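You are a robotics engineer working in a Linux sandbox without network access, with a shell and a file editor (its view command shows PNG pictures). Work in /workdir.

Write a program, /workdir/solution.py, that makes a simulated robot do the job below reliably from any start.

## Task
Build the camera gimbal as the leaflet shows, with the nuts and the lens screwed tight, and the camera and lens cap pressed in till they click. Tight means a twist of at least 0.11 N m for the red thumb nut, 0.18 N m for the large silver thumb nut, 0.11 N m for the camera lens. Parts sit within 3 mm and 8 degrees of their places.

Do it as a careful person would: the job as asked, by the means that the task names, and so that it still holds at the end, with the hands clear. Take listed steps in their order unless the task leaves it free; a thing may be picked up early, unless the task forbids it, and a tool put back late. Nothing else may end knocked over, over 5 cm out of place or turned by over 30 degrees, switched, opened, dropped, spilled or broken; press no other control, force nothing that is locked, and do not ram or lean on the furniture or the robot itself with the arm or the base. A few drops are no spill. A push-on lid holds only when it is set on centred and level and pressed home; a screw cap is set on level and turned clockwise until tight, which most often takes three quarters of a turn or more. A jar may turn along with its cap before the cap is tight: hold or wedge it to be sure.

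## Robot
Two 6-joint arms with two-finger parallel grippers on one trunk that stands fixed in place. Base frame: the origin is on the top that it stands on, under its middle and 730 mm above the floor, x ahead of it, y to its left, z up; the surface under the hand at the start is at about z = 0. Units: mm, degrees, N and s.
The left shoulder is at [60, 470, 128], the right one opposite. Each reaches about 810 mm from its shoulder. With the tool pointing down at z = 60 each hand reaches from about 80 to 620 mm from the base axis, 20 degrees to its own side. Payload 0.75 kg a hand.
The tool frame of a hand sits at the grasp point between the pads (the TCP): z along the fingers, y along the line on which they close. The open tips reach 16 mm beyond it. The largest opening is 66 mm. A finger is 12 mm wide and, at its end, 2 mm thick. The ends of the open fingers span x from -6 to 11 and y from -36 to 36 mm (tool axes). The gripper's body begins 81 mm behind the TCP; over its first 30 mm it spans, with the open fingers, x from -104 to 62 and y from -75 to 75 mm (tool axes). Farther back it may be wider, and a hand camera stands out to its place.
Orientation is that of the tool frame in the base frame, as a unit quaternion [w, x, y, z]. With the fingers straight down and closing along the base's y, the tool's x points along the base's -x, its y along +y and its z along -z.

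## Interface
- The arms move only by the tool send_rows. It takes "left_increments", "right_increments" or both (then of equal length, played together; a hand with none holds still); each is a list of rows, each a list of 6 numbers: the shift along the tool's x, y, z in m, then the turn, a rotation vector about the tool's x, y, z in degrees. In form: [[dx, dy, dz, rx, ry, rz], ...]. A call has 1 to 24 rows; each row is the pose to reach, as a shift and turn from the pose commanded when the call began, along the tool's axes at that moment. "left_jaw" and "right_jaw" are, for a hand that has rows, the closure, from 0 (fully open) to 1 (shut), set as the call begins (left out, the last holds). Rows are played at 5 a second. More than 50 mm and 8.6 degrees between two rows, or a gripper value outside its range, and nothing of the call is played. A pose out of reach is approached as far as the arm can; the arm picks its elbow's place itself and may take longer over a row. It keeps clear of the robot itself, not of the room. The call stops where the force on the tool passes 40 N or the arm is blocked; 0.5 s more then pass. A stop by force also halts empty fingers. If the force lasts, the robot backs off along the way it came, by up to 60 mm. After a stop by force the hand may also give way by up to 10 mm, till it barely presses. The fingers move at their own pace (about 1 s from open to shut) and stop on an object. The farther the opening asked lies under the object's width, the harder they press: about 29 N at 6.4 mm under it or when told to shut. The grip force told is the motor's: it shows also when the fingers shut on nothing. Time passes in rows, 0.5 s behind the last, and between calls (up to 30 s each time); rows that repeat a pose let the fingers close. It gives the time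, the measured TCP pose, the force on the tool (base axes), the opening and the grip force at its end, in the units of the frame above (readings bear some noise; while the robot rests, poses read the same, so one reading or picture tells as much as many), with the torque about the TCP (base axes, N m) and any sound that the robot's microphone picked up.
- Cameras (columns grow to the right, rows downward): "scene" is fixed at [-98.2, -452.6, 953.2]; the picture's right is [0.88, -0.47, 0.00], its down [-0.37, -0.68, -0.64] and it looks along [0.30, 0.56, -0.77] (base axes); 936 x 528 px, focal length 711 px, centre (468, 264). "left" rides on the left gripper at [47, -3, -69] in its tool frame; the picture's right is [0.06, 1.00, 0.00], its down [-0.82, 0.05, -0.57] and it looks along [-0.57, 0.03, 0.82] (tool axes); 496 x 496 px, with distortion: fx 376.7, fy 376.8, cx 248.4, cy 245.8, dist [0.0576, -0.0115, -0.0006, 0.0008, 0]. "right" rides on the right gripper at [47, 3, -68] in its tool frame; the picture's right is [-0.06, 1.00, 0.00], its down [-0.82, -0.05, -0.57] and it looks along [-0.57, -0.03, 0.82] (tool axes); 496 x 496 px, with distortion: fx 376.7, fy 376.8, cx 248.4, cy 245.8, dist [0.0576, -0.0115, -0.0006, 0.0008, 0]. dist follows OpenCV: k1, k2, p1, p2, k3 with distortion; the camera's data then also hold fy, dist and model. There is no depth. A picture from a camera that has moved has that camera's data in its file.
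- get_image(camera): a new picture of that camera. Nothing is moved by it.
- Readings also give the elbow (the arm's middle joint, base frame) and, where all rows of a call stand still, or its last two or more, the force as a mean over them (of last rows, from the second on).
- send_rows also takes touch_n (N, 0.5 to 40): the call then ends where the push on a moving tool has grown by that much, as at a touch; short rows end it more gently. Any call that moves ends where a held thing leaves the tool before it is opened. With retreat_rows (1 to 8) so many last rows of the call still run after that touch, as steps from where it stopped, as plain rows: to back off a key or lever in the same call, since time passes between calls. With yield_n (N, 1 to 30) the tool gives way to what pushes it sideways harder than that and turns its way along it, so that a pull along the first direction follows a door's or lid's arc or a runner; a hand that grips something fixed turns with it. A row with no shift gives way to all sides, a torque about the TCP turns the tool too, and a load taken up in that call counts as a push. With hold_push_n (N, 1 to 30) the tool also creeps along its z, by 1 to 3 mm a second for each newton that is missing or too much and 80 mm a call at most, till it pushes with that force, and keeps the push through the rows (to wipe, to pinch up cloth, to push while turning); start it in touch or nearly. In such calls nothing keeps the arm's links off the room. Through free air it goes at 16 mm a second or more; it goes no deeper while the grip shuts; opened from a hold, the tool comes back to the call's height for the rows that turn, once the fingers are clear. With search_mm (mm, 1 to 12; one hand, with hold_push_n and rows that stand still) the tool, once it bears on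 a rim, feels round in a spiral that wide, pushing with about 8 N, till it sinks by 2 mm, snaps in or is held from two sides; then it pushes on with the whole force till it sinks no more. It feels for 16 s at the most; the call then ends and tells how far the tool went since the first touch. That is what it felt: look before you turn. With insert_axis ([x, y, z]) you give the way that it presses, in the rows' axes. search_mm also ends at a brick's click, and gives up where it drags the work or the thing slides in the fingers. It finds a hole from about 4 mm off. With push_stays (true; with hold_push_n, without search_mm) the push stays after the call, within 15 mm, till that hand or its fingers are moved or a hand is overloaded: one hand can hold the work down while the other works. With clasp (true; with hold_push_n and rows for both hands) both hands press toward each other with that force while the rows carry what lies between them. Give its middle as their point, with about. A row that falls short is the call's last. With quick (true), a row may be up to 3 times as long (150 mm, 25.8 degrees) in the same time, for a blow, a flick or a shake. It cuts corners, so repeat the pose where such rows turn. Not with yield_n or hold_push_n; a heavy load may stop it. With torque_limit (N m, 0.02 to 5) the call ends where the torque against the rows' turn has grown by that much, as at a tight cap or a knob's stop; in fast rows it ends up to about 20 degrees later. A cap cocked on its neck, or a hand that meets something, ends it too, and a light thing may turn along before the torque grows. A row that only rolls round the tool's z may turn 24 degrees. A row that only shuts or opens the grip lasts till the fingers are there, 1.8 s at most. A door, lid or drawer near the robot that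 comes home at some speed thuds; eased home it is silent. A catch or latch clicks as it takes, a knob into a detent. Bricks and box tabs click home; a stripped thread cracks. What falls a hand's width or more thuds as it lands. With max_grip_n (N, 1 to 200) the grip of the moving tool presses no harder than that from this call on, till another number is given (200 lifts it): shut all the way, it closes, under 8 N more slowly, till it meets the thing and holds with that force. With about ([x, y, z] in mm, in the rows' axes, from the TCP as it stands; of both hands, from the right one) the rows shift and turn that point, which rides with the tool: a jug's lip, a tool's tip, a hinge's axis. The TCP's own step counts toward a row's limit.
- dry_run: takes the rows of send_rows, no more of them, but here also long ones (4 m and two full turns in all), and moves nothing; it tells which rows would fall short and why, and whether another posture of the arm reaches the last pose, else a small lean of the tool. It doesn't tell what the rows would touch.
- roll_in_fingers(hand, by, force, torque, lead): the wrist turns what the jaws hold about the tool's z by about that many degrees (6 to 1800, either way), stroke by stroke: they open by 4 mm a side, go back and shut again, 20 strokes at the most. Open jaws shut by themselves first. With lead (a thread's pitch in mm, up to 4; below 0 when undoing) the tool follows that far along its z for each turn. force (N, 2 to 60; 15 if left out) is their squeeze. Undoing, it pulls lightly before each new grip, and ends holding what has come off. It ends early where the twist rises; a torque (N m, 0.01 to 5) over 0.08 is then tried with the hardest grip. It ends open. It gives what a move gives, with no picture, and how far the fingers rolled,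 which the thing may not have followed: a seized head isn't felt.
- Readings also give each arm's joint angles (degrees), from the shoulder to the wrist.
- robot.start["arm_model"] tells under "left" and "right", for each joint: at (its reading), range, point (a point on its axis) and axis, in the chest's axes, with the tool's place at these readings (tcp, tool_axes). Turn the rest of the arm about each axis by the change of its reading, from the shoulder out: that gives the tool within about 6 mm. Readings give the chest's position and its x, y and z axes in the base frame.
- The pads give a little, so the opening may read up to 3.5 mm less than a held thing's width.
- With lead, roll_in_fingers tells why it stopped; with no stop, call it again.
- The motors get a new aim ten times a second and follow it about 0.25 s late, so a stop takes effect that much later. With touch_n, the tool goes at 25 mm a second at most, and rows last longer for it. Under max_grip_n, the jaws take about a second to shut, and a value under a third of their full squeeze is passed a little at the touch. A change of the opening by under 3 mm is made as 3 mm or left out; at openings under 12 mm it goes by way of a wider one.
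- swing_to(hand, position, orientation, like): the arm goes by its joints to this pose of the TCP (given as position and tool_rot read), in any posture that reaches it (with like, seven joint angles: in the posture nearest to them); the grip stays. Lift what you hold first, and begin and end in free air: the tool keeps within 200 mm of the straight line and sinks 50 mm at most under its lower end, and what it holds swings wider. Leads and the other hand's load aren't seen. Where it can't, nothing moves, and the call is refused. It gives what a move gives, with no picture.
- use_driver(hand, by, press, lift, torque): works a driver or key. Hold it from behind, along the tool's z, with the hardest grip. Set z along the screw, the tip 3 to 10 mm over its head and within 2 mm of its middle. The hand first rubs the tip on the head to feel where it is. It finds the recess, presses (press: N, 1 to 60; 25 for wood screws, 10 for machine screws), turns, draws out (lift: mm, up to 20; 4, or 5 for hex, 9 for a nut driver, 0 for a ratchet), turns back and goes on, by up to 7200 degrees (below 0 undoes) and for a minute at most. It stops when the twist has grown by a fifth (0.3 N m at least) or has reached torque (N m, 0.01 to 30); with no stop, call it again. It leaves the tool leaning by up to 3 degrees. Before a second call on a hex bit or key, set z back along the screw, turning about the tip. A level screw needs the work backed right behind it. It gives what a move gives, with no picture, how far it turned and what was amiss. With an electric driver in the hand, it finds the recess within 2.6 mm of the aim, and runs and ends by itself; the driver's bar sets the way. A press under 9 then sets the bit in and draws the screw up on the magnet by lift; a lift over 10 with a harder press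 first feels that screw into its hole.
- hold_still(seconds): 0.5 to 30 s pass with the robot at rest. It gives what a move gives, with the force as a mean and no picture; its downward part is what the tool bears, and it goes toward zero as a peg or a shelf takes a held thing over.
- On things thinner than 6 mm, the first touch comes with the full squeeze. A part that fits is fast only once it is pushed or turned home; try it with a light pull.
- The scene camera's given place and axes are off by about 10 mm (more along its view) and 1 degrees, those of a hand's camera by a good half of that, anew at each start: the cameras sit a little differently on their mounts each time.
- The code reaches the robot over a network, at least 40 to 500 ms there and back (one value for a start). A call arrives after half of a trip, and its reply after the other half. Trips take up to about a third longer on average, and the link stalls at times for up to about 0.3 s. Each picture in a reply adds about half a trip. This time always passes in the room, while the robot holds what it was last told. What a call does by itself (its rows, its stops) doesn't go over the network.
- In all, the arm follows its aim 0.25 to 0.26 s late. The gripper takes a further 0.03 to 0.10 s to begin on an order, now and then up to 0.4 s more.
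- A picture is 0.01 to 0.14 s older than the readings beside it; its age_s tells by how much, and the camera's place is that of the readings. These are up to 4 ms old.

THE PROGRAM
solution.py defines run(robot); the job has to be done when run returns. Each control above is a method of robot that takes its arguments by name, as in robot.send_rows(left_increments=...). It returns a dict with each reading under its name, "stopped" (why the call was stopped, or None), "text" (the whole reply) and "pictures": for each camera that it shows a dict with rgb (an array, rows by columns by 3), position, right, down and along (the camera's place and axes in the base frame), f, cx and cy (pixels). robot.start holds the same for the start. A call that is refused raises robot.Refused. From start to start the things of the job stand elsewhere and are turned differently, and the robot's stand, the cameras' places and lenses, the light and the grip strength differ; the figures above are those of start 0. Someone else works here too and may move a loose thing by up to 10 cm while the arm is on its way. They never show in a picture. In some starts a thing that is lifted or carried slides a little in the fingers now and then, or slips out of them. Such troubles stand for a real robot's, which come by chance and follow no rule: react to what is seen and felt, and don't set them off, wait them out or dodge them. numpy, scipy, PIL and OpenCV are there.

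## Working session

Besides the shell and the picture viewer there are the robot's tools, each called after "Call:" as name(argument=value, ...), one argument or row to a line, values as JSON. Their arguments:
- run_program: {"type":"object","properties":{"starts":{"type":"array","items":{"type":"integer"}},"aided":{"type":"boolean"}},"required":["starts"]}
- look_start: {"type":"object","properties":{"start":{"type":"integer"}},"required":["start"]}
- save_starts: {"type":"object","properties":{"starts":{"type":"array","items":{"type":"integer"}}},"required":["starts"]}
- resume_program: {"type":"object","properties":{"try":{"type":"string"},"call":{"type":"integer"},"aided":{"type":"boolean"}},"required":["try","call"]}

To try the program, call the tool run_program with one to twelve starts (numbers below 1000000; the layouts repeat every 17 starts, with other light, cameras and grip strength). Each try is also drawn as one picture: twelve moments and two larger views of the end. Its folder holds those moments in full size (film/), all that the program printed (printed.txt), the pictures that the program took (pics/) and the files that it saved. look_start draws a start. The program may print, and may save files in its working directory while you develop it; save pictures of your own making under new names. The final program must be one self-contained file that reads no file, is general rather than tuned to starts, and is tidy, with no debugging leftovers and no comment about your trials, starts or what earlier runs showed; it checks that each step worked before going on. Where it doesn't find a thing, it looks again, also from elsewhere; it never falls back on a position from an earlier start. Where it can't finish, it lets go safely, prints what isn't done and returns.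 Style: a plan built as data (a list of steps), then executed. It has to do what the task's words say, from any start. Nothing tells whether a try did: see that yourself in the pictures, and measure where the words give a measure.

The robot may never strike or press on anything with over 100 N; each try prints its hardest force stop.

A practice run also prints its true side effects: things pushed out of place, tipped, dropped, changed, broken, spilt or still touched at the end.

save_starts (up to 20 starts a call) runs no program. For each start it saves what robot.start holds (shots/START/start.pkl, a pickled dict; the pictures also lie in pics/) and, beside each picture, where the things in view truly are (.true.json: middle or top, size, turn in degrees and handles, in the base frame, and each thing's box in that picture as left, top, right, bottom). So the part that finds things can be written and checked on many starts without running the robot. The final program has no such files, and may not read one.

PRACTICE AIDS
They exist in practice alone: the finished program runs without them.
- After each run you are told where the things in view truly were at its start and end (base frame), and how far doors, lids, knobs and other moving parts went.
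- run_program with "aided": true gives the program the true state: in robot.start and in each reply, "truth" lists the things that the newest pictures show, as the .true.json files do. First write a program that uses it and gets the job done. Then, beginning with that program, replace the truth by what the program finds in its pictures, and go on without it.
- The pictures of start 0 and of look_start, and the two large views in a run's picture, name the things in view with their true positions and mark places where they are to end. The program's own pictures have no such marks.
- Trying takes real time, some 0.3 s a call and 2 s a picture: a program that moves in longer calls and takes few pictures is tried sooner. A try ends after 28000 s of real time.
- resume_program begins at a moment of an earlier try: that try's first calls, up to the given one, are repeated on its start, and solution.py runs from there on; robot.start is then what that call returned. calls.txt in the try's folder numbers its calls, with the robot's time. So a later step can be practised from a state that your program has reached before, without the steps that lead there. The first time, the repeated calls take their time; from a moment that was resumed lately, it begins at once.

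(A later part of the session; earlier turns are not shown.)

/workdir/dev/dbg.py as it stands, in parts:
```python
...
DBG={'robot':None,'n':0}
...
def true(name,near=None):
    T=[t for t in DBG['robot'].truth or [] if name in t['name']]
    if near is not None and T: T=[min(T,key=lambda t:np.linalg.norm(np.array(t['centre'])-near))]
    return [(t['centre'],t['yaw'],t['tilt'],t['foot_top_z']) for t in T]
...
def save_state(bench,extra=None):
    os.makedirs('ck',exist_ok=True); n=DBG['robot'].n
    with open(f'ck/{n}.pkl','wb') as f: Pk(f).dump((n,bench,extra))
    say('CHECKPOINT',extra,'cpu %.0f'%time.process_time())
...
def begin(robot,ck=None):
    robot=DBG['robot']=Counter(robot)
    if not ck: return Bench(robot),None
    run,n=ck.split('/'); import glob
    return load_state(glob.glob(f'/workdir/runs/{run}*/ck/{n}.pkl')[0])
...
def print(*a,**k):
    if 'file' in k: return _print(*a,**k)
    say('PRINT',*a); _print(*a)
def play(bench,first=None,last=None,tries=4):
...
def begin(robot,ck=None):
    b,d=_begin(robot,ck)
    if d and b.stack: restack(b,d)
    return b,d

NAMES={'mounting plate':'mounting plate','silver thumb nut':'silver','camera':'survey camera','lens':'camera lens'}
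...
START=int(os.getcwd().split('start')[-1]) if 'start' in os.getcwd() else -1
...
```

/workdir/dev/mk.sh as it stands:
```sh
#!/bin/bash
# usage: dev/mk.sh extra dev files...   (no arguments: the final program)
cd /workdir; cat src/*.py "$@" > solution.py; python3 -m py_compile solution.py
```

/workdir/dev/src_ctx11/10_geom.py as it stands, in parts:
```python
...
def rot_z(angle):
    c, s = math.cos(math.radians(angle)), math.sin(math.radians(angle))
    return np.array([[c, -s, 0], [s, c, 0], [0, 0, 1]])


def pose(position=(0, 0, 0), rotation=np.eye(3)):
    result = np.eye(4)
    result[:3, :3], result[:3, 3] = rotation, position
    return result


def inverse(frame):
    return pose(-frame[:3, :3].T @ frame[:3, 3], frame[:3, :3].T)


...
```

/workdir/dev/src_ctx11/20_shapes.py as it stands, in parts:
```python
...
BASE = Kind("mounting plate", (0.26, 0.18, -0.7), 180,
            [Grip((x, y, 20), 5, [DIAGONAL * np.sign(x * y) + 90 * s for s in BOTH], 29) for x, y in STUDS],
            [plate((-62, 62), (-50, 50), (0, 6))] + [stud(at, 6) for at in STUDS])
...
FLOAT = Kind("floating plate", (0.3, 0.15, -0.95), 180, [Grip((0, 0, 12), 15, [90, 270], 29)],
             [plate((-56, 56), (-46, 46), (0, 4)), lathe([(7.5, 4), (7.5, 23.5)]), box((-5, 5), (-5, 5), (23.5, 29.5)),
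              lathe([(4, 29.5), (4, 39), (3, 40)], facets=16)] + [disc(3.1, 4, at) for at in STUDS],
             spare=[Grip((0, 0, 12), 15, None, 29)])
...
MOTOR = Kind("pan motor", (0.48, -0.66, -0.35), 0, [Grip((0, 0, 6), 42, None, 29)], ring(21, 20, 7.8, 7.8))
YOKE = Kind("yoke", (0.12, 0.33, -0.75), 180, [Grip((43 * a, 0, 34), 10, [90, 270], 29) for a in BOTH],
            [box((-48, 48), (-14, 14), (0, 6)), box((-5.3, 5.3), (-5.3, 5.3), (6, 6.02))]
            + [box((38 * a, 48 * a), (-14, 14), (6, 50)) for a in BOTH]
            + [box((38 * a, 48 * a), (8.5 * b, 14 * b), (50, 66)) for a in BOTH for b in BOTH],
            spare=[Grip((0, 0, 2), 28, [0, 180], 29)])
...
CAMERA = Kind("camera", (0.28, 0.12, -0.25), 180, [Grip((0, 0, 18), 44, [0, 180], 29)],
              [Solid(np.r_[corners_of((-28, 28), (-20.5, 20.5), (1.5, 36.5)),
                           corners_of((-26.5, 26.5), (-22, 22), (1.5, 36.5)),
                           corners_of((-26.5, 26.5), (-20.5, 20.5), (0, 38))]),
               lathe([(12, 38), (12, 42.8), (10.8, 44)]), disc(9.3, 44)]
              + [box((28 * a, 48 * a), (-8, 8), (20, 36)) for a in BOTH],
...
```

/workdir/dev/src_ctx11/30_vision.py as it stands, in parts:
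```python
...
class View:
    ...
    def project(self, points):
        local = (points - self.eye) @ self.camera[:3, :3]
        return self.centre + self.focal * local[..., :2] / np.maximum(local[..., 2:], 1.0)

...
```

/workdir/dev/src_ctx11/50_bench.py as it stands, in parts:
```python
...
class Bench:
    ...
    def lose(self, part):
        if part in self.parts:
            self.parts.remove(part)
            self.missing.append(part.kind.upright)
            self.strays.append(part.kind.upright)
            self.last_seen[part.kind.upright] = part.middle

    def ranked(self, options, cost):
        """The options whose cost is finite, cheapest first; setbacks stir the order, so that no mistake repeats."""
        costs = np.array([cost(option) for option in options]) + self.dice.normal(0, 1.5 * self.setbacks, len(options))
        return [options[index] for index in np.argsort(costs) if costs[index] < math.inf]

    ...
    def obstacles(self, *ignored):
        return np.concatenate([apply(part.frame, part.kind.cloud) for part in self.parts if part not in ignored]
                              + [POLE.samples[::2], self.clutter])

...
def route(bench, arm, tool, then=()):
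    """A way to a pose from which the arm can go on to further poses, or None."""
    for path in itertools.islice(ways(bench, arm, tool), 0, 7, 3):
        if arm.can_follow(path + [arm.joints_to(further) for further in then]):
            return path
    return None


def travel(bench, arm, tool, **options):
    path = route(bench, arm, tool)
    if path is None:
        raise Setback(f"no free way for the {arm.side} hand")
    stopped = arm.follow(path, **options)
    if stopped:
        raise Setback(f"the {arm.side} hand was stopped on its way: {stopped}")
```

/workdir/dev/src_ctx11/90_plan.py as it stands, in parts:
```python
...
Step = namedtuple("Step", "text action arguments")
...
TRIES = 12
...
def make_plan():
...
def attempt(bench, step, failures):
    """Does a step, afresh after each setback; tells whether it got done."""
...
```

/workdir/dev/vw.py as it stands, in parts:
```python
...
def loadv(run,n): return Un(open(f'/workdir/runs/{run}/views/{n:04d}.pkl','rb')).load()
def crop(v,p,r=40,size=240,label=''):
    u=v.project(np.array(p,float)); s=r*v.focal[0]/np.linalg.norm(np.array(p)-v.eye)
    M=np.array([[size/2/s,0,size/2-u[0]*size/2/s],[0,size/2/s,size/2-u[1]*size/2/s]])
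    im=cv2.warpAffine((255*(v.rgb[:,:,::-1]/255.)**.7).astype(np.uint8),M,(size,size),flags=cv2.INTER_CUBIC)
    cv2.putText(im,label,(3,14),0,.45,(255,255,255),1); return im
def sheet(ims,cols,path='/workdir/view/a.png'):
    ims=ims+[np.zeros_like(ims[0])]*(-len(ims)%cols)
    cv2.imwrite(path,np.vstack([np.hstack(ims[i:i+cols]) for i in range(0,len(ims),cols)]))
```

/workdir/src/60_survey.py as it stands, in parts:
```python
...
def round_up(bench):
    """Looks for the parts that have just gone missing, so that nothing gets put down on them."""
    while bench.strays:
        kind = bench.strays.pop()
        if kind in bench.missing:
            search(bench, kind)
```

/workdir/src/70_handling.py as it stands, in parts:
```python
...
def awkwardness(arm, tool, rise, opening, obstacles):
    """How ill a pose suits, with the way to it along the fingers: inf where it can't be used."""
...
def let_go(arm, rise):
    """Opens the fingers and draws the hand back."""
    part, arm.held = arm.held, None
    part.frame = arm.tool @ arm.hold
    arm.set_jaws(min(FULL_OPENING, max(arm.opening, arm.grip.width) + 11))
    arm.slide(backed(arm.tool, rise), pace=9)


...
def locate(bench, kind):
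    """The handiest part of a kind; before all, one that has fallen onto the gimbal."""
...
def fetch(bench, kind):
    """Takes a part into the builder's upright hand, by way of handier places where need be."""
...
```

View /workdir/view/a.png

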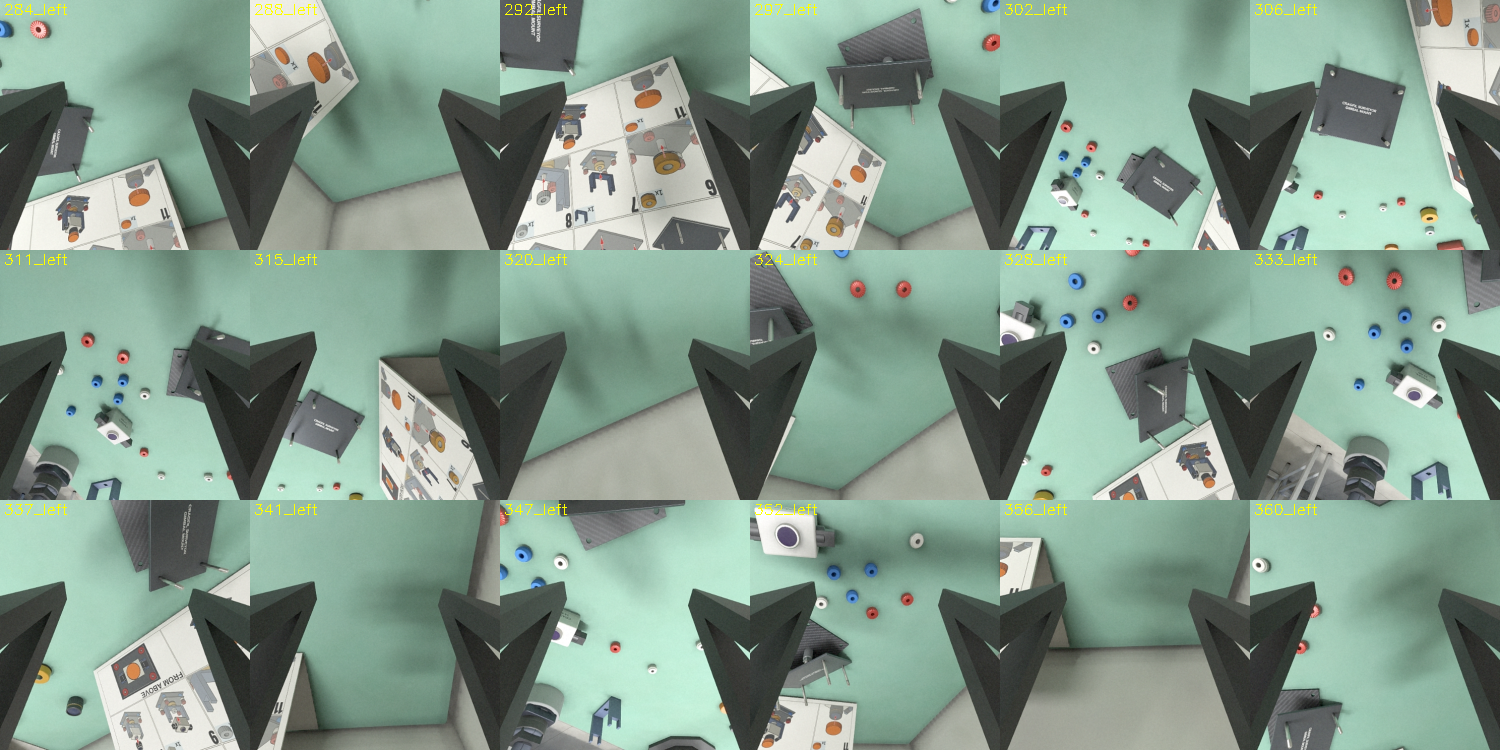

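```bash
cd /workdir && cat > dev/e32.py <<'EOF'
DROPS={18:('find the parts',BASE,(30,10)),19:('find the parts',BASE,(-20,40)),
 20:('put on the blue damper 4',FLOAT,(25,3)),21:('put on the blue damper 4',FLOAT,(45,20)),22:('put on the blue damper 4',FLOAT,(5,40)),23:('put on the blue damper 4',FLOAT,(-70,10)),
 25:('tighten the red thumb nut 4',MOTOR,(20,5)),27:('tighten the red thumb nut 4',MOTOR,(-36,22)),
 34:('put on the pan motor',YOKE,(20,22)),43:('put on the pan motor',YOKE,(-45,5)),
 45:('tighten the silver thumb nut',CAMERA,(15,22)),46:('tighten the silver thumb nut',CAMERA,(-40,12))}
def drop(bench,kind,at):
    arm=bench.builder; under=locate(bench,FLOAT) if kind is BASE else bench.gimbal
    fetch(bench,kind); part=arm.held
    F=[under.frame@pose((*at,under.kind.height+22),rot_z(y+17)) for y in range(0,360,30)]
    obs=bench.obstacles(part)
    for f in bench.ranked(F,lambda f:awkwardness(arm,f@inverse(arm.hold),40,60,obs)):
        if route(bench,arm,f@inverse(arm.hold)): break
    travel(bench,arm,f@inverse(arm.hold)); let_go(arm,50); bench.lose(part)
def run(robot):
    bench,done=begin(robot,None); DBG['bench']=bench
    after,kind,at=DROPS[START]; play(bench,None,after,8)
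    if not attempt(bench,Step('drop',drop,[kind,at]),(Setback,)): return
    save_state(bench,after); print('DROPPED at',DBG['robot'].n)
    names=[s.text for s in make_plan()]
    play(bench,after,names[names.index(after)+1],2) if False else None
    global TRIES; TRIES=1
    bench.setbacks=0
    try: round_up(bench)
    except Setback as e: print(e)
    print('missing',[k.name for k in bench.missing],true(NAMES.get(kind.name,kind.name)))
    save_state(bench,after)
    if not bench.missing: play(bench,after,names[names.index(after)+1],3)
EOF
dev/mk.sh dev/dbg.py dev/e32.py
```

```text
(no output)
```

Call:
run_program(
  starts=[18,19,20,21,22,23,25,27,34,43,45,46],
  aided=true,
)

```text
start 18: the program ran to its end; ended at 807 s after 462 calls; force stops 0; side effects: none; picture: runs/063_start18/film.png
truly, at the start (base frame, mm): gimbal mounting plate middle [328.0, 62.0, 24.0], turned 13.0 degrees; tall blue damper middle [441.0, 152.0, 8.0], turned 139.0 degrees; short white damper middle [361.0, 154.0, 6.0], turned -96.0 degrees; tall blue damper middle [263.0, 195.0, 8.0], turned 4.0 degrees; short white damper middle [240.0, 321.0, 6.0], turned 174.0 degrees; tall blue damper middle [299.0, 289.0, 8.0], turned -147.0 degrees; short white damper middle [106.0, 218.0, 6.0], turned 13.0 degrees; tall blue damper middle [339.0, 383.0, 8.0], turned -157.0 degrees; short white damper middle [274.0, 395.0, 6.0], turned 126.0 degrees; floating plate middle [418.0, 267.0, 20.0], turned -85.0 degrees; pan motor middle [180.0, -293.0, 10.0], turned -89.0 degrees; gimbal yoke middle [235.0, -189.0, 33.0], turned -12.0 degrees; red thumb nut middle [212.0, 136.0, 6.0], turned 165.0 degrees; red thumb nut middle [220.0, -47.0, 6.0], turned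 -29.0 degrees; red thumb nut middle [150.0, 167.0, 6.0], turned -8.0 degrees; red thumb nut middle [214.0, 77.0, 6.0], turned 120.0 degrees
truly, at the end (base frame, mm): gimbal mounting plate middle [390.0, 308.0, 41.0], turned 49.0 degrees; tall blue damper middle [441.0, 152.0, 8.0], turned 139.0 degrees; short white damper middle [361.0, 154.0, 6.0], turned -96.0 degrees; tall blue damper middle [263.0, 195.0, 8.0], turned 4.0 degrees; short white damper middle [240.0, 321.0, 6.0], turned 174.0 degrees; tall blue damper middle [299.0, 289.0, 8.0], turned -147.0 degrees; short white damper middle [106.0, 218.0, 6.0], turned 13.0 degrees; floating plate middle [418.0, 267.0, 20.0], turned -85.0 degrees; pan motor middle [180.0, -293.0, 10.0], turned -89.0 degrees; gimbal yoke middle [235.0, -189.0, 33.0], turned -12.0 degrees; red thumb nut middle [212.0, 136.0, 6.0], turned 165.0 degrees; red thumb nut middle [220.0, -47.0, 6.0], turned -29.0 degrees; red thumb nut middle [150.0, 167.0, 6.0], turned -8.0 degrees; red thumb nut middle [214.0, 77.0, 6.0], turned 120.0 degrees; large silver thumb nut middle [380.0, -178.0, 7.0], turned 22.0 degrees; survey camera middle [351.0, -111.0, 22.0], turned -170.0 degrees
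DROPPED at 165
missing ['mounting plate'] [([390.0, 308.0, 41.0], 49.0, 26, [-2.0, 84.0])]

start 19: the program ran to its end; ended at 908 s after 467 calls; force stops 0; side effects: none; picture: runs/063_start19/film.png
truly, at the start (base frame, mm): gimbal mounting plate middle [279.0, -20.0, 24.0], turned 140.0 degrees; tall blue damper middle [438.0, 136.0, 8.0], turned -17.0 degrees; short white damper middle [224.0, 280.0, 6.0], turned 76.0 degrees; tall blue damper middle [321.0, 200.0, 8.0], turned -145.0 degrees; short white damper middle [229.0, 230.0, 6.0], turned -54.0 degrees; tall blue damper middle [199.0, 343.0, 8.0], turned 150.0 degrees; short white damper middle [152.0, 159.0, 6.0], turned -164.0 degrees; tall blue damper middle [120.0, -43.0, 8.0], turned 146.0 degrees; short white damper middle [277.0, 264.0, 6.0], turned 49.0 degrees; floating plate middle [412.0, 230.0, 20.0], turned -90.0 degrees; pan motor middle [369.0, -160.0, 10.0], turned 167.0 degrees; gimbal yoke middle [139.0, -254.0, 33.0], turned 160.0 degrees; red thumb nut middle [114.0, 248.0, 6.0], turned 34.0 degrees; red thumb nut middle [299.0, 313.0, 6.0], turned -94.0 degrees; red thumb nut middle [502.0, 312.0, 6.0], turned 95.0 degrees; red thumb nut middle [302.0, 421.0, 6.0], turned -18.0 degrees
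truly, at the end (base frame, mm): gimbal mounting plate middle [364.0, 179.0, 40.0], turned 173.0 degrees; tall blue damper middle [438.0, 136.0, 8.0], turned -17.0 degrees; short white damper middle [224.0, 280.0, 6.0], turned 76.0 degrees; short white damper middle [229.0, 230.0, 6.0], turned -54.0 degrees; tall blue damper middle [199.0, 343.0, 8.0], turned 150.0 degrees; short white damper middle [152.0, 159.0, 6.0], turned -164.0 degrees; tall blue damper middle [120.0, -43.0, 8.0], turned 146.0 degrees; short white damper middle [277.0, 264.0, 6.0], turned 49.0 degrees; floating plate middle [412.0, 230.0, 20.0], turned -90.0 degrees; pan motor middle [369.0, -160.0, 10.0], turned 167.0 degrees; gimbal yoke middle [139.0, -254.0, 33.0], turned 160.0 degrees; red thumb nut middle [114.0, 248.0, 6.0], turned 34.0 degrees; red thumb nut middle [299.0, 313.0, 6.0], turned -94.0 degrees; red thumb nut middle [502.0, 312.0, 6.0], turned 95.0 degrees; red thumb nut middle [302.0, 421.0, 6.0], turned -18.0 degrees; large silver thumb nut middle [283.0, -280.0, 7.0], turned -91.0 degrees
DROPPED at 163
missing ['mounting plate'] [([364.0, 179.0, 40.0], 173.0, 23, [-2.0, 81.0])]

start 20: the program ran to its end; ended at 1042 s after 702 calls; force stops 0; side effects: none; picture: runs/063_start20/film.png
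truly, at the start (base frame, mm): gimbal mounting plate middle [350.0, 19.0, 24.0], turned -94.0 degrees; tall blue damper middle [494.0, -9.0, 8.0], turned 154.0 degrees; short white damper middle [163.0, 270.0, 6.0], turned 40.0 degrees; tall blue damper middle [320.0, -128.0, 8.0], turned -109.0 degrees; short white damper middle [484.0, 379.0, 6.0], turned 56.0 degrees; tall blue damper middle [223.0, 129.0, 8.0], turned 108.0 degrees; short white damper middle [302.0, 235.0, 6.0], turned -93.0 degrees; tall blue damper middle [401.0, 148.0, 8.0], turned -64.0 degrees; short white damper middle [83.0, 245.0, 6.0], turned 153.0 degrees; floating plate middle [465.0, 242.0, 20.0], turned -94.0 degrees; pan motor middle [247.0, 70.0, 10.0], turned 104.0 degrees; gimbal yoke middle [206.0, -160.0, 33.0], turned -17.0 degrees; red thumb nut middle [436.0, 110.0, 6.0], turned -94.0 degrees; red thumb nut middle [451.0, -24.0, 6.0], turned 93.0 degrees; red thumb nut middle [261.0, 216.0, 6.0], turned -164.0 degrees; red thumb nut middle [368.0, 219.0, 6.0], turned 166.0 degrees
truly, at the end (base frame, mm): gimbal mounting plate middle [372.0, 346.0, 24.0], turned -58.0 degrees; tall blue damper middle [366.0, 287.0, 14.0], turned 95.0 degrees; short white damper middle [163.0, 270.0, 6.0], turned 40.0 degrees; tall blue damper middle [426.0, 326.0, 14.0], turned -117.0 degrees; short white damper middle [484.0, 379.0, 6.0], turned 56.0 degrees; tall blue damper middle [317.0, 366.0, 14.0], turned 140.0 degrees; short white damper middle [302.0, 235.0, 6.0], turned -93.0 degrees; short white damper middle [83.0, 245.0, 6.0], turned 153.0 degrees; floating plate middle [363.0, 345.0, 45.0], turned 77.0 degrees; pan motor middle [247.0, 70.0, 10.0], turned 104.0 degrees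; gimbal yoke middle [206.0, -160.0, 33.0], turned -17.0 degrees; red thumb nut middle [436.0, 110.0, 6.0], turned -94.0 degrees; red thumb nut middle [451.0, -24.0, 6.0], turned 93.0 degrees; red thumb nut middle [261.0, 216.0, 6.0], turned -164.0 degrees; red thumb nut middle [368.0, 219.0, 6.0], turned 166.0 degrees; large silver thumb nut middle [465.0, -234.0, 7.0], turned -125.0 degrees
put on the blue damper 4: the blue damper is not where it was
DROPPED at 404
missing ['floating plate'] [([363.0, 345.0, 45.0], 77.0, 21, [6.0, 83.0])]

start 21: the program ran to its end; ended at 1101 s after 665 calls; force stops 0; side effects: none; picture: runs/063_start21/film.png
truly, at the start (base frame, mm): gimbal mounting plate middle [377.0, -33.0, 24.0], turned 89.0 degrees; tall blue damper middle [218.0, 42.0, 8.0], turned 66.0 degrees; short white damper middle [440.0, 173.0, 6.0], turned -178.0 degrees; tall blue damper middle [286.0, -12.0, 8.0], turned -134.0 degrees; short white damper middle [157.0, 53.0, 6.0], turned 142.0 degrees; tall blue damper middle [280.0, 386.0, 8.0], turned -144.0 degrees; short white damper middle [251.0, 119.0, 6.0], turned -149.0 degrees; tall blue damper middle [132.0, 277.0, 8.0], turned 129.0 degrees; short white damper middle [392.0, 283.0, 6.0], turned -42.0 degrees; floating plate middle [351.0, 139.0, 20.0], turned 96.0 degrees; pan motor middle [76.0, -220.0, 10.0], turned -173.0 degrees; gimbal yoke middle [212.0, -134.0, 33.0], turned -48.0 degrees; red thumb nut middle [275.0, 432.0, 6.0], turned -136.0 degrees; red thumb nut middle [262.0, 321.0, 6.0], turned -106.0 degrees; red thumb nut middle [202.0, 305.0, 6.0], turned -141.0 degrees; red thumb nut middle [186.0, 197.0, 6.0], turned 30.0 degrees
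truly, at the end (base frame, mm): gimbal mounting plate middle [384.0, 370.0, 24.0], turned -162.0 degrees; short white damper middle [440.0, 173.0, 6.0], turned -178.0 degrees; tall blue damper middle [416.0, 418.0, 14.0], turned -80.0 degrees; short white damper middle [157.0, 53.0, 6.0], turned 142.0 degrees; short white damper middle [251.0, 119.0, 6.0], turned -149.0 degrees; tall blue damper middle [438.0, 350.0, 14.0], turned -75.0 degrees; short white damper middle [275.0, 248.0, 6.0], turned -61.0 degrees; floating plate middle [315.0, 332.0, 53.0], turned 69.0 degrees; pan motor middle [76.0, -220.0, 10.0], turned -173.0 degrees; gimbal yoke middle [212.0, -134.0, 33.0], turned -48.0 degrees; red thumb nut middle [275.0, 432.0, 6.0], turned -136.0 degrees; red thumb nut middle [261.0, 321.0, 6.0], turned -107.0 degrees; red thumb nut middle [202.0, 305.0, 6.0], turned -141.0 degrees; red thumb nut middle [186.0, 197.0, 6.0], turned 30.0 degrees; large silver thumb nut middle [395.0, -250.0, 7.0], turned -163.0 degrees; survey camera middle [221.0, -346.0, 22.0], turned 109.0 degrees
DROPPED at 379
missing ['floating plate'] [([315.0, 332.0, 53.0], 69.0, 30, [0.0, 106.0])]

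start 22: the program ran to its end; ended at 1135 s after 706 calls; force stops 0; side effects: none; picture: runs/063_start22/film.png
truly, at the start (base frame, mm): gimbal mounting plate middle [257.0, 59.0, 24.0], turned 63.0 degrees; tall blue damper middle [384.0, 151.0, 8.0], turned 122.0 degrees; short white damper middle [259.0, -100.0, 6.0], turned -175.0 degrees; tall blue damper middle [135.0, -33.0, 8.0], turned -17.0 degrees; short white damper middle [435.0, -8.0, 6.0], turned 161.0 degrees; tall blue damper middle [151.0, 141.0, 8.0], turned 125.0 degrees; short white damper middle [153.0, 335.0, 6.0], turned -170.0 degrees; tall blue damper middle [78.0, 103.0, 8.0], turned -72.0 degrees; short white damper middle [198.0, 210.0, 6.0], turned -34.0 degrees; floating plate middle [364.0, 364.0, 20.0], turned 51.0 degrees; pan motor middle [237.0, -198.0, 10.0], turned -2.0 degrees; gimbal yoke middle [519.0, -304.0, 33.0], turned -38.0 degrees; red thumb nut middle [410.0, 106.0, 6.0], turned -107.0 degrees; red thumb nut middle [287.0, 187.0, 6.0], turned 99.0 degrees; red thumb nut middle [208.0, 421.0, 6.0], turned 147.0 degrees; red thumb nut middle [133.0, 212.0, 6.0], turned 55.0 degrees
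truly, at the end (base frame, mm): gimbal mounting plate middle [356.0, 371.0, 24.0], turned 124.0 degrees; short white damper middle [259.0, -100.0, 6.0], turned -175.0 degrees; tall blue damper middle [411.0, 353.0, 14.0], turned -67.0 degrees; short white damper middle [435.0, -8.0, 6.0], turned 161.0 degrees; short white damper middle [153.0, 335.0, 6.0], turned -170.0 degrees; tall blue damper middle [350.0, 313.0, 14.0], turned 7.0 degrees; short white damper middle [198.0, 210.0, 6.0], turned -34.0 degrees; floating plate middle [325.0, 349.0, 54.0], turned 51.0 degrees; pan motor middle [237.0, -198.0, 10.0], turned -2.0 degrees; gimbal yoke middle [519.0, -304.0, 33.0], turned -38.0 degrees; red thumb nut middle [410.0, 106.0, 6.0], turned -107.0 degrees; red thumb nut middle [287.0, 187.0, 6.0], turned 99.0 degrees; red thumb nut middle [208.0, 421.0, 6.0], turned 147.0 degrees; red thumb nut middle [133.0, 212.0, 6.0], turned 55.0 degrees; large silver thumb nut middle [190.0, -128.0, 7.0], turned 40.0 degrees; survey camera middle [346.0, -94.0, 22.0], turned 16.0 degrees
DROPPED at 404
missing ['floating plate'] [([325.0, 349.0, 54.0], 51.0, 17, [22.0, 87.0])]

start 23: the program ran to its end; ended at 1094 s after 676 calls; force stops 0; side effects: none; picture: runs/063_start23/film.png
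truly, at the start (base frame, mm): gimbal mounting plate middle [365.0, 16.0, 24.0], turned -86.0 degrees; tall blue damper middle [132.0, 154.0, 8.0], turned 87.0 degrees; short white damper middle [250.0, -103.0, 6.0], turned -174.0 degrees; tall blue damper middle [454.0, 306.0, 8.0], turned 151.0 degrees; short white damper middle [357.0, -115.0, 6.0], turned -112.0 degrees; tall blue damper middle [306.0, 333.0, 8.0], turned -5.0 degrees; short white damper middle [165.0, 251.0, 6.0], turned 175.0 degrees; tall blue damper middle [286.0, 377.0, 8.0], turned 94.0 degrees; floating plate middle [403.0, 163.0, 20.0], turned -23.0 degrees; pan motor middle [455.0, -185.0, 10.0], turned 86.0 degrees; gimbal yoke middle [72.0, -137.0, 33.0], turned -167.0 degrees; red thumb nut middle [238.0, -7.0, 6.0], turned 172.0 degrees; red thumb nut middle [407.0, -109.0, 6.0], turned -76.0 degrees; large silver thumb nut middle [436.0, -273.0, 7.0], turned -129.0 degrees; survey camera middle [215.0, 100.0, 22.0], turned 108.0 degrees; camera lens middle [573.0, -222.0, 15.0], turned -127.0 degrees
truly, at the end (base frame, mm): gimbal mounting plate middle [368.0, 336.0, 24.0], turned -100.0 degrees; short white damper middle [250.0, -103.0, 6.0], turned -174.0 degrees; tall blue damper middle [340.0, 388.0, 14.0], turned -83.0 degrees; short white damper middle [357.0, -115.0, 6.0], turned -112.0 degrees; tall blue damper middle [411.0, 375.0, 14.0], turned -48.0 degrees; short white damper middle [165.0, 251.0, 6.0], turned 175.0 degrees; tall blue damper middle [324.0, 298.0, 14.0], turned 74.0 degrees; short white damper middle [299.0, 156.0, 6.0], turned 136.0 degrees; floating plate middle [349.0, 261.0, 52.0], turned 59.0 degrees; pan motor middle [455.0, -185.0, 10.0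], turned 86.0 degrees; gimbal yoke middle [72.0, -137.0, 33.0], turned -167.0 degrees; red thumb nut middle [238.0, -7.0, 6.0], turned 172.0 degrees; red thumb nut middle [407.0, -109.0, 6.0], turned -76.0 degrees; red thumb nut middle [248.0, 284.0, 6.0], turned -163.0 degrees; red thumb nut middle [291.0, 239.0, 6.0], turned 69.0 degrees; large silver thumb nut middle [436.0, -273.0, 7.0], turned -129.0 degrees
set out the mounting plate: parts have been moved
DROPPED at 375
missing ['floating plate'] [([349.0, 261.0, 52.0], 59.0, 31, [0.0, 104.0])]

start 25: the program ran to its end; ended at 1799 s after 1088 calls; force stops 0; side effects: none; picture: runs/063_start25/film.png
truly, at the start (base frame, mm): gimbal mounting plate middle [268.0, -150.0, 24.0], turned -104.0 degrees; tall blue damper middle [463.0, -48.0, 8.0], turned -143.0 degrees; short white damper middle [383.0, 221.0, 6.0], turned -29.0 degrees; tall blue damper middle [534.0, 275.0, 8.0], turned -172.0 degrees; short white damper middle [280.0, 18.0, 6.0], turned -157.0 degrees; tall blue damper middle [304.0, -23.0, 8.0], turned 82.0 degrees; short white damper middle [218.0, 17.0, 6.0], turned 78.0 degrees; tall blue damper middle [389.0, 269.0, 8.0], turned 162.0 degrees; short white damper middle [411.0, 359.0, 6.0], turned -33.0 degrees; floating plate middle [462.0, 230.0, 20.0], turned -90.0 degrees; pan motor middle [382.0, -7.0, 10.0], turned -125.0 degrees; gimbal yoke middle [411.0, -150.0, 33.0], turned -64.0 degrees; red thumb nut middle [115.0, -20.0, 6.0], turned 133.0 degrees; red thumb nut middle [294.0, 181.0, 6.0], turned 147.0 degrees; red thumb nut middle [290.0, 124.0, 6.0], turned 82.0 degrees; red thumb nut middle [268.0, 248.0, 6.0], turned 53.0 degrees
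truly, at the end (base frame, mm): gimbal mounting plate middle [253.0, 204.0, 24.0], turned 132.0 degrees; short white damper middle [257.0, 146.0, 32.0], turned -63.0 degrees; short white damper middle [249.0, 262.0, 32.0], turned -146.0 degrees; tall blue damper middle [249.0, 263.0, 14.0], turned 94.0 degrees; short white damper middle [196.0, 214.0, 32.0], turned 75.0 degrees; short white damper middle [310.0, 194.0, 32.0], turned -71.0 degrees; floating plate middle [253.0, 204.0, 42.0], turned 132.0 degrees; pan motor middle [279.0, 172.0, 47.0], turned -113.0 degrees; gimbal yoke middle [411.0, -150.0, 33.0], turned -64.0 degrees; red thumb nut middle [195.0, 214.0, 44.0], turned -140.0 degrees; red thumb nut middle [311.0, 194.0, 44.0], turned 110.0 degrees; red thumb nut middle [249.0, 262.0, 44.0], turned 49.0 degrees; red thumb nut middle [257.0, 146.0, 44.0], turned 75.0 degrees; large silver thumb nut middle [485.0, -176.0, 7.0], turned -90.0 degrees; survey camera middle [334.0, -355.0, 22.0], turned 62.0 degrees; camera lens middle [538.0, -320.0, 15.0], turned 74.0 degrees
set out the mounting plate: the red thumb nut is not where it was
DROPPED at 1050
missing [] [([279.0, 172.0, 47.0], -113.0, 90, [19.0, 74.0])]
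put on the pan motor: neither hand can move the pan motor
put on the pan motor: neither hand can move the pan motor
put on the pan motor: neither hand can move the pan motor
GAVE UP put on the pan motor

start 27: the program ran to its end; ended at 1865 s after 1173 calls; force stops 0; side effects: none; picture: runs/063_start27/film.png
truly, at the start (base frame, mm): gimbal mounting plate middle [330.0, 97.0, 24.0], turned -25.0 degrees; tall blue damper middle [247.0, 199.0, 8.0], turned -41.0 degrees; short white damper middle [272.0, 247.0, 6.0], turned 169.0 degrees; tall blue damper middle [339.0, 479.0, 8.0], turned 7.0 degrees; short white damper middle [153.0, 58.0, 6.0], turned 142.0 degrees; tall blue damper middle [177.0, 308.0, 8.0], turned 56.0 degrees; short white damper middle [313.0, 310.0, 6.0], turned -23.0 degrees; tall blue damper middle [200.0, 425.0, 8.0], turned -137.0 degrees; short white damper middle [124.0, 266.0, 6.0], turned 136.0 degrees; floating plate middle [407.0, 337.0, 20.0], turned -85.0 degrees; pan motor middle [113.0, -65.0, 10.0], turned -145.0 degrees; gimbal yoke middle [96.0, -137.0, 33.0], turned 164.0 degrees; red thumb nut middle [429.0, -31.0, 6.0], turned 39.0 degrees; red thumb nut middle [88.0, 124.0, 6.0], turned -40.0 degrees; red thumb nut middle [421.0, 239.0, 6.0], turned -39.0 degrees; red thumb nut middle [269.0, 366.0, 6.0], turned -137.0 degrees
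truly, at the end (base frame, mm): gimbal mounting plate middle [317.0, 176.0, 24.0], turned -4.0 degrees; tall blue damper middle [269.0, 143.0, 14.0], turned -63.0 degrees; short white damper middle [274.0, 214.0, 32.0], turned 167.0 degrees; short white damper middle [360.0, 137.0, 32.0], turned -170.0 degrees; tall blue damper middle [360.0, 137.0, 14.0], turned 132.0 degrees; short white damper middle [269.0, 143.0, 32.0], turned -54.0 degrees; short white damper middle [365.0, 208.0, 32.0], turned -109.0 degrees; floating plate middle [317.0, 175.0, 42.0], turned -3.0 degrees; pan motor middle [347.0, 178.0, 47.0], turned 41.0 degrees; gimbal yoke middle [96.0, -137.0, 33.0], turned 164.0 degrees; red thumb nut middle [365.0, 209.0, 44.0], turned -1.0 degrees; red thumb nut middle [269.0, 143.0, 44.0], turned 28.0 degrees; red thumb nut middle [274.0, 215.0, 44.0], turned -23.0 degrees; red thumb nut middle [361.0, 137.0, 44.0], turned -176.0 degrees; large silver thumb nut middle [194.0, 164.0, 7.0], turned 129.0 degrees; survey camera middle [351.0, -152.0, 22.0], turned 12.0 degrees
put on the blue damper 1: the blue damper has been moved
put on the blue damper 1: the blue damper has been moved
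DROPPED at 1133
missing [] [([347.0, 178.0, 47.0], 41.0, 90, [18.0, 77.0])]
put on the pan motor: neither hand can move the pan motor
put on the pan motor: neither hand can move the pan motor
put on the pan motor: neither hand can move the pan motor
GAVE UP put on the pan motor

start 34: the program ran to its end; ended at 2123 s after 1309 calls; force stops 0; side effects: none; picture: runs/063_start34/film.png
truly, at the start (base frame, mm): gimbal mounting plate middle [267.0, 248.0, 24.0], turned 96.0 degrees; tall blue damper middle [299.0, 5.0, 8.0], turned 125.0 degrees; short white damper middle [357.0, 322.0, 6.0], turned 93.0 degrees; tall blue damper middle [224.0, -6.0, 8.0], turned -95.0 degrees; short white damper middle [136.0, 360.0, 6.0], turned -109.0 degrees; tall blue damper middle [351.0, -31.0, 8.0], turned 71.0 degrees; short white damper middle [375.0, 134.0, 6.0], turned 172.0 degrees; tall blue damper middle [431.0, 83.0, 8.0], turned 125.0 degrees; short white damper middle [343.0, 415.0, 6.0], turned 126.0 degrees; floating plate middle [462.0, 280.0, 20.0], turned -90.0 degrees; pan motor middle [479.0, 11.0, 10.0], turned -144.0 degrees; gimbal yoke middle [360.0, -121.0, 33.0], turned 138.0 degrees; red thumb nut middle [300.0, 379.0, 6.0], turned 64.0 degrees; red thumb nut middle [400.0, 28.0, 6.0], turned -59.0 degrees; red thumb nut middle [405.0, -35.0, 6.0], turned 101.0 degrees; red thumb nut middle [468.0, 411.0, 6.0], turned -3.0 degrees
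truly, at the end (base frame, mm): gimbal mounting plate middle [250.0, 199.0, 24.0], turned 87.0 degrees; short white damper middle [284.0, 151.0, 32.0], turned -62.0 degrees; short white damper middle [212.0, 155.0, 32.0], turned 148.0 degrees; short white damper middle [288.0, 243.0, 32.0], turned 84.0 degrees; floating plate middle [251.0, 198.0, 42.0], turned 87.0 degrees; pan motor middle [251.0, 198.0, 36.0], turned -143.0 degrees; gimbal yoke middle [191.0, 254.0, 31.0], turned -164.0 degrees; red thumb nut middle [217.0, 246.0, 44.0], turned -13.0 degrees; red thumb nut middle [212.0, 155.0, 44.0], turned -98.0 degrees; red thumb nut middle [284.0, 151.0, 44.0], turned 67.0 degrees; red thumb nut middle [288.0, 243.0, 44.0], turned -65.0 degrees; large silver thumb nut middle [63.0, -73.0, 7.0], turned -72.0 degrees; survey camera middle [462.0, -90.0, 22.0], turned -94.0 degrees; camera lens middle [228.0, -116.0, 15.0], turned -75.0 degrees; lens cap middle [437.0, -244.0, 6.0], turned -83.0 degrees; red scrap tray middle [470.0, -430.0, 11.0], turned -90.0 degrees
put on the pan motor: the pan motor has shifted in the fingers
DROPPED at 996
missing ['yoke'] [([191.0, 254.0, 31.0], -164.0, 106, [0.0, 62.0])]

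start 43: the program ran to its end; ended at 2302 s after 1262 calls; force stops 0; side effects: none; picture: runs/063_start43/film.png
truly, at the start (base frame, mm): gimbal mounting plate middle [360.0, 180.0, 24.0], turned -90.0 degrees; tall blue damper middle [269.0, 201.0, 8.0], turned 144.0 degrees; short white damper middle [362.0, 72.0, 6.0], turned 68.0 degrees; tall blue damper middle [407.0, 288.0, 8.0], turned 145.0 degrees; short white damper middle [246.0, 162.0, 6.0], turned -78.0 degrees; tall blue damper middle [176.0, 534.0, 8.0], turned 41.0 degrees; short white damper middle [241.0, 329.0, 6.0], turned 92.0 degrees; tall blue damper middle [185.0, 258.0, 8.0], turned 167.0 degrees; short white damper middle [388.0, 355.0, 6.0], turned -12.0 degrees; floating plate middle [433.0, 540.0, 20.0], turned 51.0 degrees; pan motor middle [275.0, -2.0, 10.0], turned 8.0 degrees; gimbal yoke middle [202.0, 70.0, 33.0], turned -17.0 degrees; red thumb nut middle [288.0, 279.0, 6.0], turned 96.0 degrees; red thumb nut middle [246.0, 279.0, 6.0], turned 119.0 degrees; red thumb nut middle [434.0, 86.0, 6.0], turned -174.0 degrees; red thumb nut middle [193.0, 447.0, 6.0], turned -83.0 degrees
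truly, at the end (base frame, mm): gimbal mounting plate middle [346.0, 379.0, 24.0], turned -126.0 degrees; short white damper middle [348.0, 321.0, 32.0], turned 90.0 degrees; short white damper middle [343.0, 438.0, 32.0], turned -34.0 degrees; short white damper middle [289.0, 363.0, 32.0], turned 97.0 degrees; short white damper middle [401.0, 396.0, 32.0], turned 19.0 degrees; floating plate middle [346.0, 379.0, 42.0], turned -126.0 degrees; pan motor middle [345.0, 379.0, 36.0], turned 15.0 degrees; gimbal yoke middle [345.0, 379.0, 79.0], turned 55.0 degrees; red thumb nut middle [343.0, 438.0, 44.0], turned 90.0 degrees; red thumb nut middle [402.0, 396.0, 44.0], turned 126.0 degrees; red thumb nut middle [290.0, 363.0, 44.0], turned -167.0 degrees; red thumb nut middle [348.0, 321.0, 44.0], turned -126.0 degrees; large silver thumb nut middle [234.0, -201.0, 7.0], turned 23.0 degrees; survey camera middle [389.0, -5.0, 22.0], turned 85.0 degrees; camera lens middle [207.0, -89.0, 15.0], turned 93.0 degrees; lens cap middle [447.0, -126.0, 6.0], turned -154.0 degrees
set out the mounting plate: parts have been moved
put on the floating plate: the floating plate has shifted in the fingers
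put on the floating plate: the floating plate won't go on
put on the floating plate: the floating plate has shifted in the fingers
put on the pan motor: the pan motor has shifted in the fingers
DROPPED at 1159
missing [] [([275.0, 233.0, 14.0], -84.0, 90, [0.0, 28.0])]

start 45: the program ran to its end; ended at 2328 s after 1444 calls; force stops 0; side effects: none; picture: runs/063_start45/film.png
truly, at the start (base frame, mm): gimbal mounting plate middle [403.0, 173.0, 24.0], turned 94.0 degrees; tall blue damper middle [122.0, 83.0, 8.0], turned -24.0 degrees; short white damper middle [436.0, 455.0, 6.0], turned -169.0 degrees; tall blue damper middle [224.0, 356.0, 8.0], turned 128.0 degrees; short white damper middle [268.0, 207.0, 6.0], turned -30.0 degrees; tall blue damper middle [276.0, 260.0, 8.0], turned 132.0 degrees; short white damper middle [245.0, 127.0, 6.0], turned 100.0 degrees; tall blue damper middle [156.0, 172.0, 8.0], turned 159.0 degrees; short white damper middle [199.0, 216.0, 6.0], turned -72.0 degrees; floating plate middle [407.0, 365.0, 20.0], turned -95.0 degrees; pan motor middle [133.0, -78.0, 10.0], turned 108.0 degrees; gimbal yoke middle [76.0, 159.0, 33.0], turned 162.0 degrees; red thumb nut middle [300.0, 157.0, 6.0], turned -81.0 degrees; red thumb nut middle [121.0, 4.0, 6.0], turned 119.0 degrees; red thumb nut middle [231.0, 271.0, 6.0], turned -5.0 degrees; large silver thumb nut middle [213.0, -274.0, 7.0], turned 153.0 degrees
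truly, at the end (base frame, mm): gimbal mounting plate middle [368.0, 485.0, 24.0], turned 112.0 degrees; short white damper middle [418.0, 456.0, 32.0], turned -168.0 degrees; short white damper middle [383.0, 541.0, 32.0], turned 171.0 degrees; short white damper middle [352.0, 429.0, 32.0], turned -17.0 degrees; floating plate middle [367.0, 485.0, 42.0], turned -68.0 degrees; gimbal yoke middle [367.0, 485.0, 79.0], turned -68.0 degrees; red thumb nut middle [418.0, 456.0, 44.0], turned -105.0 degrees; red thumb nut middle [352.0, 429.0, 44.0], turned -59.0 degrees; red thumb nut middle [384.0, 541.0, 44.0], turned 28.0 degrees; survey camera middle [367.0, 485.0, 99.0], turned 112.0 degrees; camera lens middle [554.0, -164.0, 15.0], turned -108.0 degrees; lens cap middle [128.0, -167.0, 6.0], turned -162.0 degrees; propeller blade middle [305.0, -504.0, 67.0], turned 90.0 degrees; spinner cap middle [305.0, -600.0, 94.0], turned -90.0 degrees; hub plate middle [305.0, -600.0, 80.0], turned -90.0 degrees; red scrap tray middle [420.0, -380.0, 11.0], turned -90.0 degrees
DROPPED at 1400
missing [] []

start 46: the program ran to its end; ended at 2571 s after 1634 calls; force stops 0; side effects: none; picture: runs/063_start46/film.png
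truly, at the start (base frame, mm): gimbal mounting plate middle [447.0, 9.0, 24.0], turned 4.0 degrees; tall blue damper middle [508.0, 378.0, 8.0], turned 32.0 degrees; short white damper middle [303.0, 196.0, 6.0], turned -88.0 degrees; tall blue damper middle [415.0, 120.0, 8.0], turned -43.0 degrees; short white damper middle [222.0, 501.0, 6.0], turned 73.0 degrees; tall blue damper middle [252.0, 291.0, 8.0], turned 176.0 degrees; short white damper middle [332.0, 140.0, 6.0], turned 123.0 degrees; tall blue damper middle [231.0, 105.0, 8.0], turned -171.0 degrees; short white damper middle [310.0, 444.0, 6.0], turned 23.0 degrees; floating plate middle [395.0, 269.0, 20.0], turned -79.0 degrees; pan motor middle [300.0, -11.0, 10.0], turned 155.0 degrees; gimbal yoke middle [240.0, -108.0, 33.0], turned 127.0 degrees; red thumb nut middle [189.0, 126.0, 6.0], turned -114.0 degrees; red thumb nut middle [200.0, 350.0, 6.0], turned -29.0 degrees; red thumb nut middle [179.0, 171.0, 6.0], turned -169.0 degrees; red thumb nut middle [261.0, 339.0, 6.0], turned 33.0 degrees
truly, at the end (base frame, mm): gimbal mounting plate middle [364.0, 381.0, 24.0], turned 85.0 degrees; tall blue damper middle [324.0, 338.0, 14.0], turned -5.0 degrees; short white damper middle [332.0, 429.0, 32.0], turned -60.0 degrees; tall blue damper middle [396.0, 332.0, 14.0], turned -39.0 degrees; short white damper middle [395.0, 332.0, 32.0], turned 29.0 degrees; short white damper middle [324.0, 338.0, 32.0], turned 129.0 degrees; floating plate middle [363.0, 380.0, 42.0], turned -95.0 degrees; pan motor middle [363.0, 380.0, 36.0], turned -150.0 degrees; gimbal yoke middle [363.0, 380.0, 79.0], turned -94.0 degrees; red thumb nut middle [396.0, 332.0, 44.0], turned 56.0 degrees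; red thumb nut middle [332.0, 430.0, 44.0], turned -155.0 degrees; red thumb nut middle [324.0, 338.0, 44.0], turned 1.0 degrees; large silver thumb nut middle [363.0, 380.0, 58.0], turned -176.0 degrees; survey camera middle [348.0, 340.0, 134.0], turned -17.0 degrees; camera lens middle [415.0, -217.0, 15.0], turned 82.0 degrees; lens cap middle [296.0, -242.0, 6.0], turned 22.0 degrees
put on the blue damper 1: the blue damper is not where it was
DROPPED at 1339
missing ['camera'] []
```

```bash
cd /workdir && cat > dev/t54.py <<'EOF'
from vw import *
C={18:(390,308,41),19:(364,179,40),20:(363,345,45),21:(315,332,53),22:(325,349,54),23:(349,261,52),25:(279,172,47),27:(347,178,47),34:(191,254,31),46:(348,340,134)}
ims=[]
for s,c in C.items():
    best=[]
    for f in sorted(glob.glob(f'runs/063_start{s}/views/*.pkl'))[-75:]:
        v=loadv(f'063_start{s}',int(os.path.basename(f)[:4]))[0]; u=v.project(np.array(c,float))
        if np.linalg.norm(u-[248,170])<150: best.append((np.linalg.norm(u-[248,170])+np.linalg.norm(v.eye-c),f,v))
    best.sort(key=lambda e:e[0]); print(s,len(best))
    for _,f,v in best[:2]: ims.append(crop(v,c,95,280,f'{s} {os.path.basename(f)[:4]}'))
sheet(ims,5)
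EOF
python3 dev/t54.py
```

```text
18 4
19 3
20 6
21 8
22 8
23 5
25 10
27 6
34 6
46 4
```

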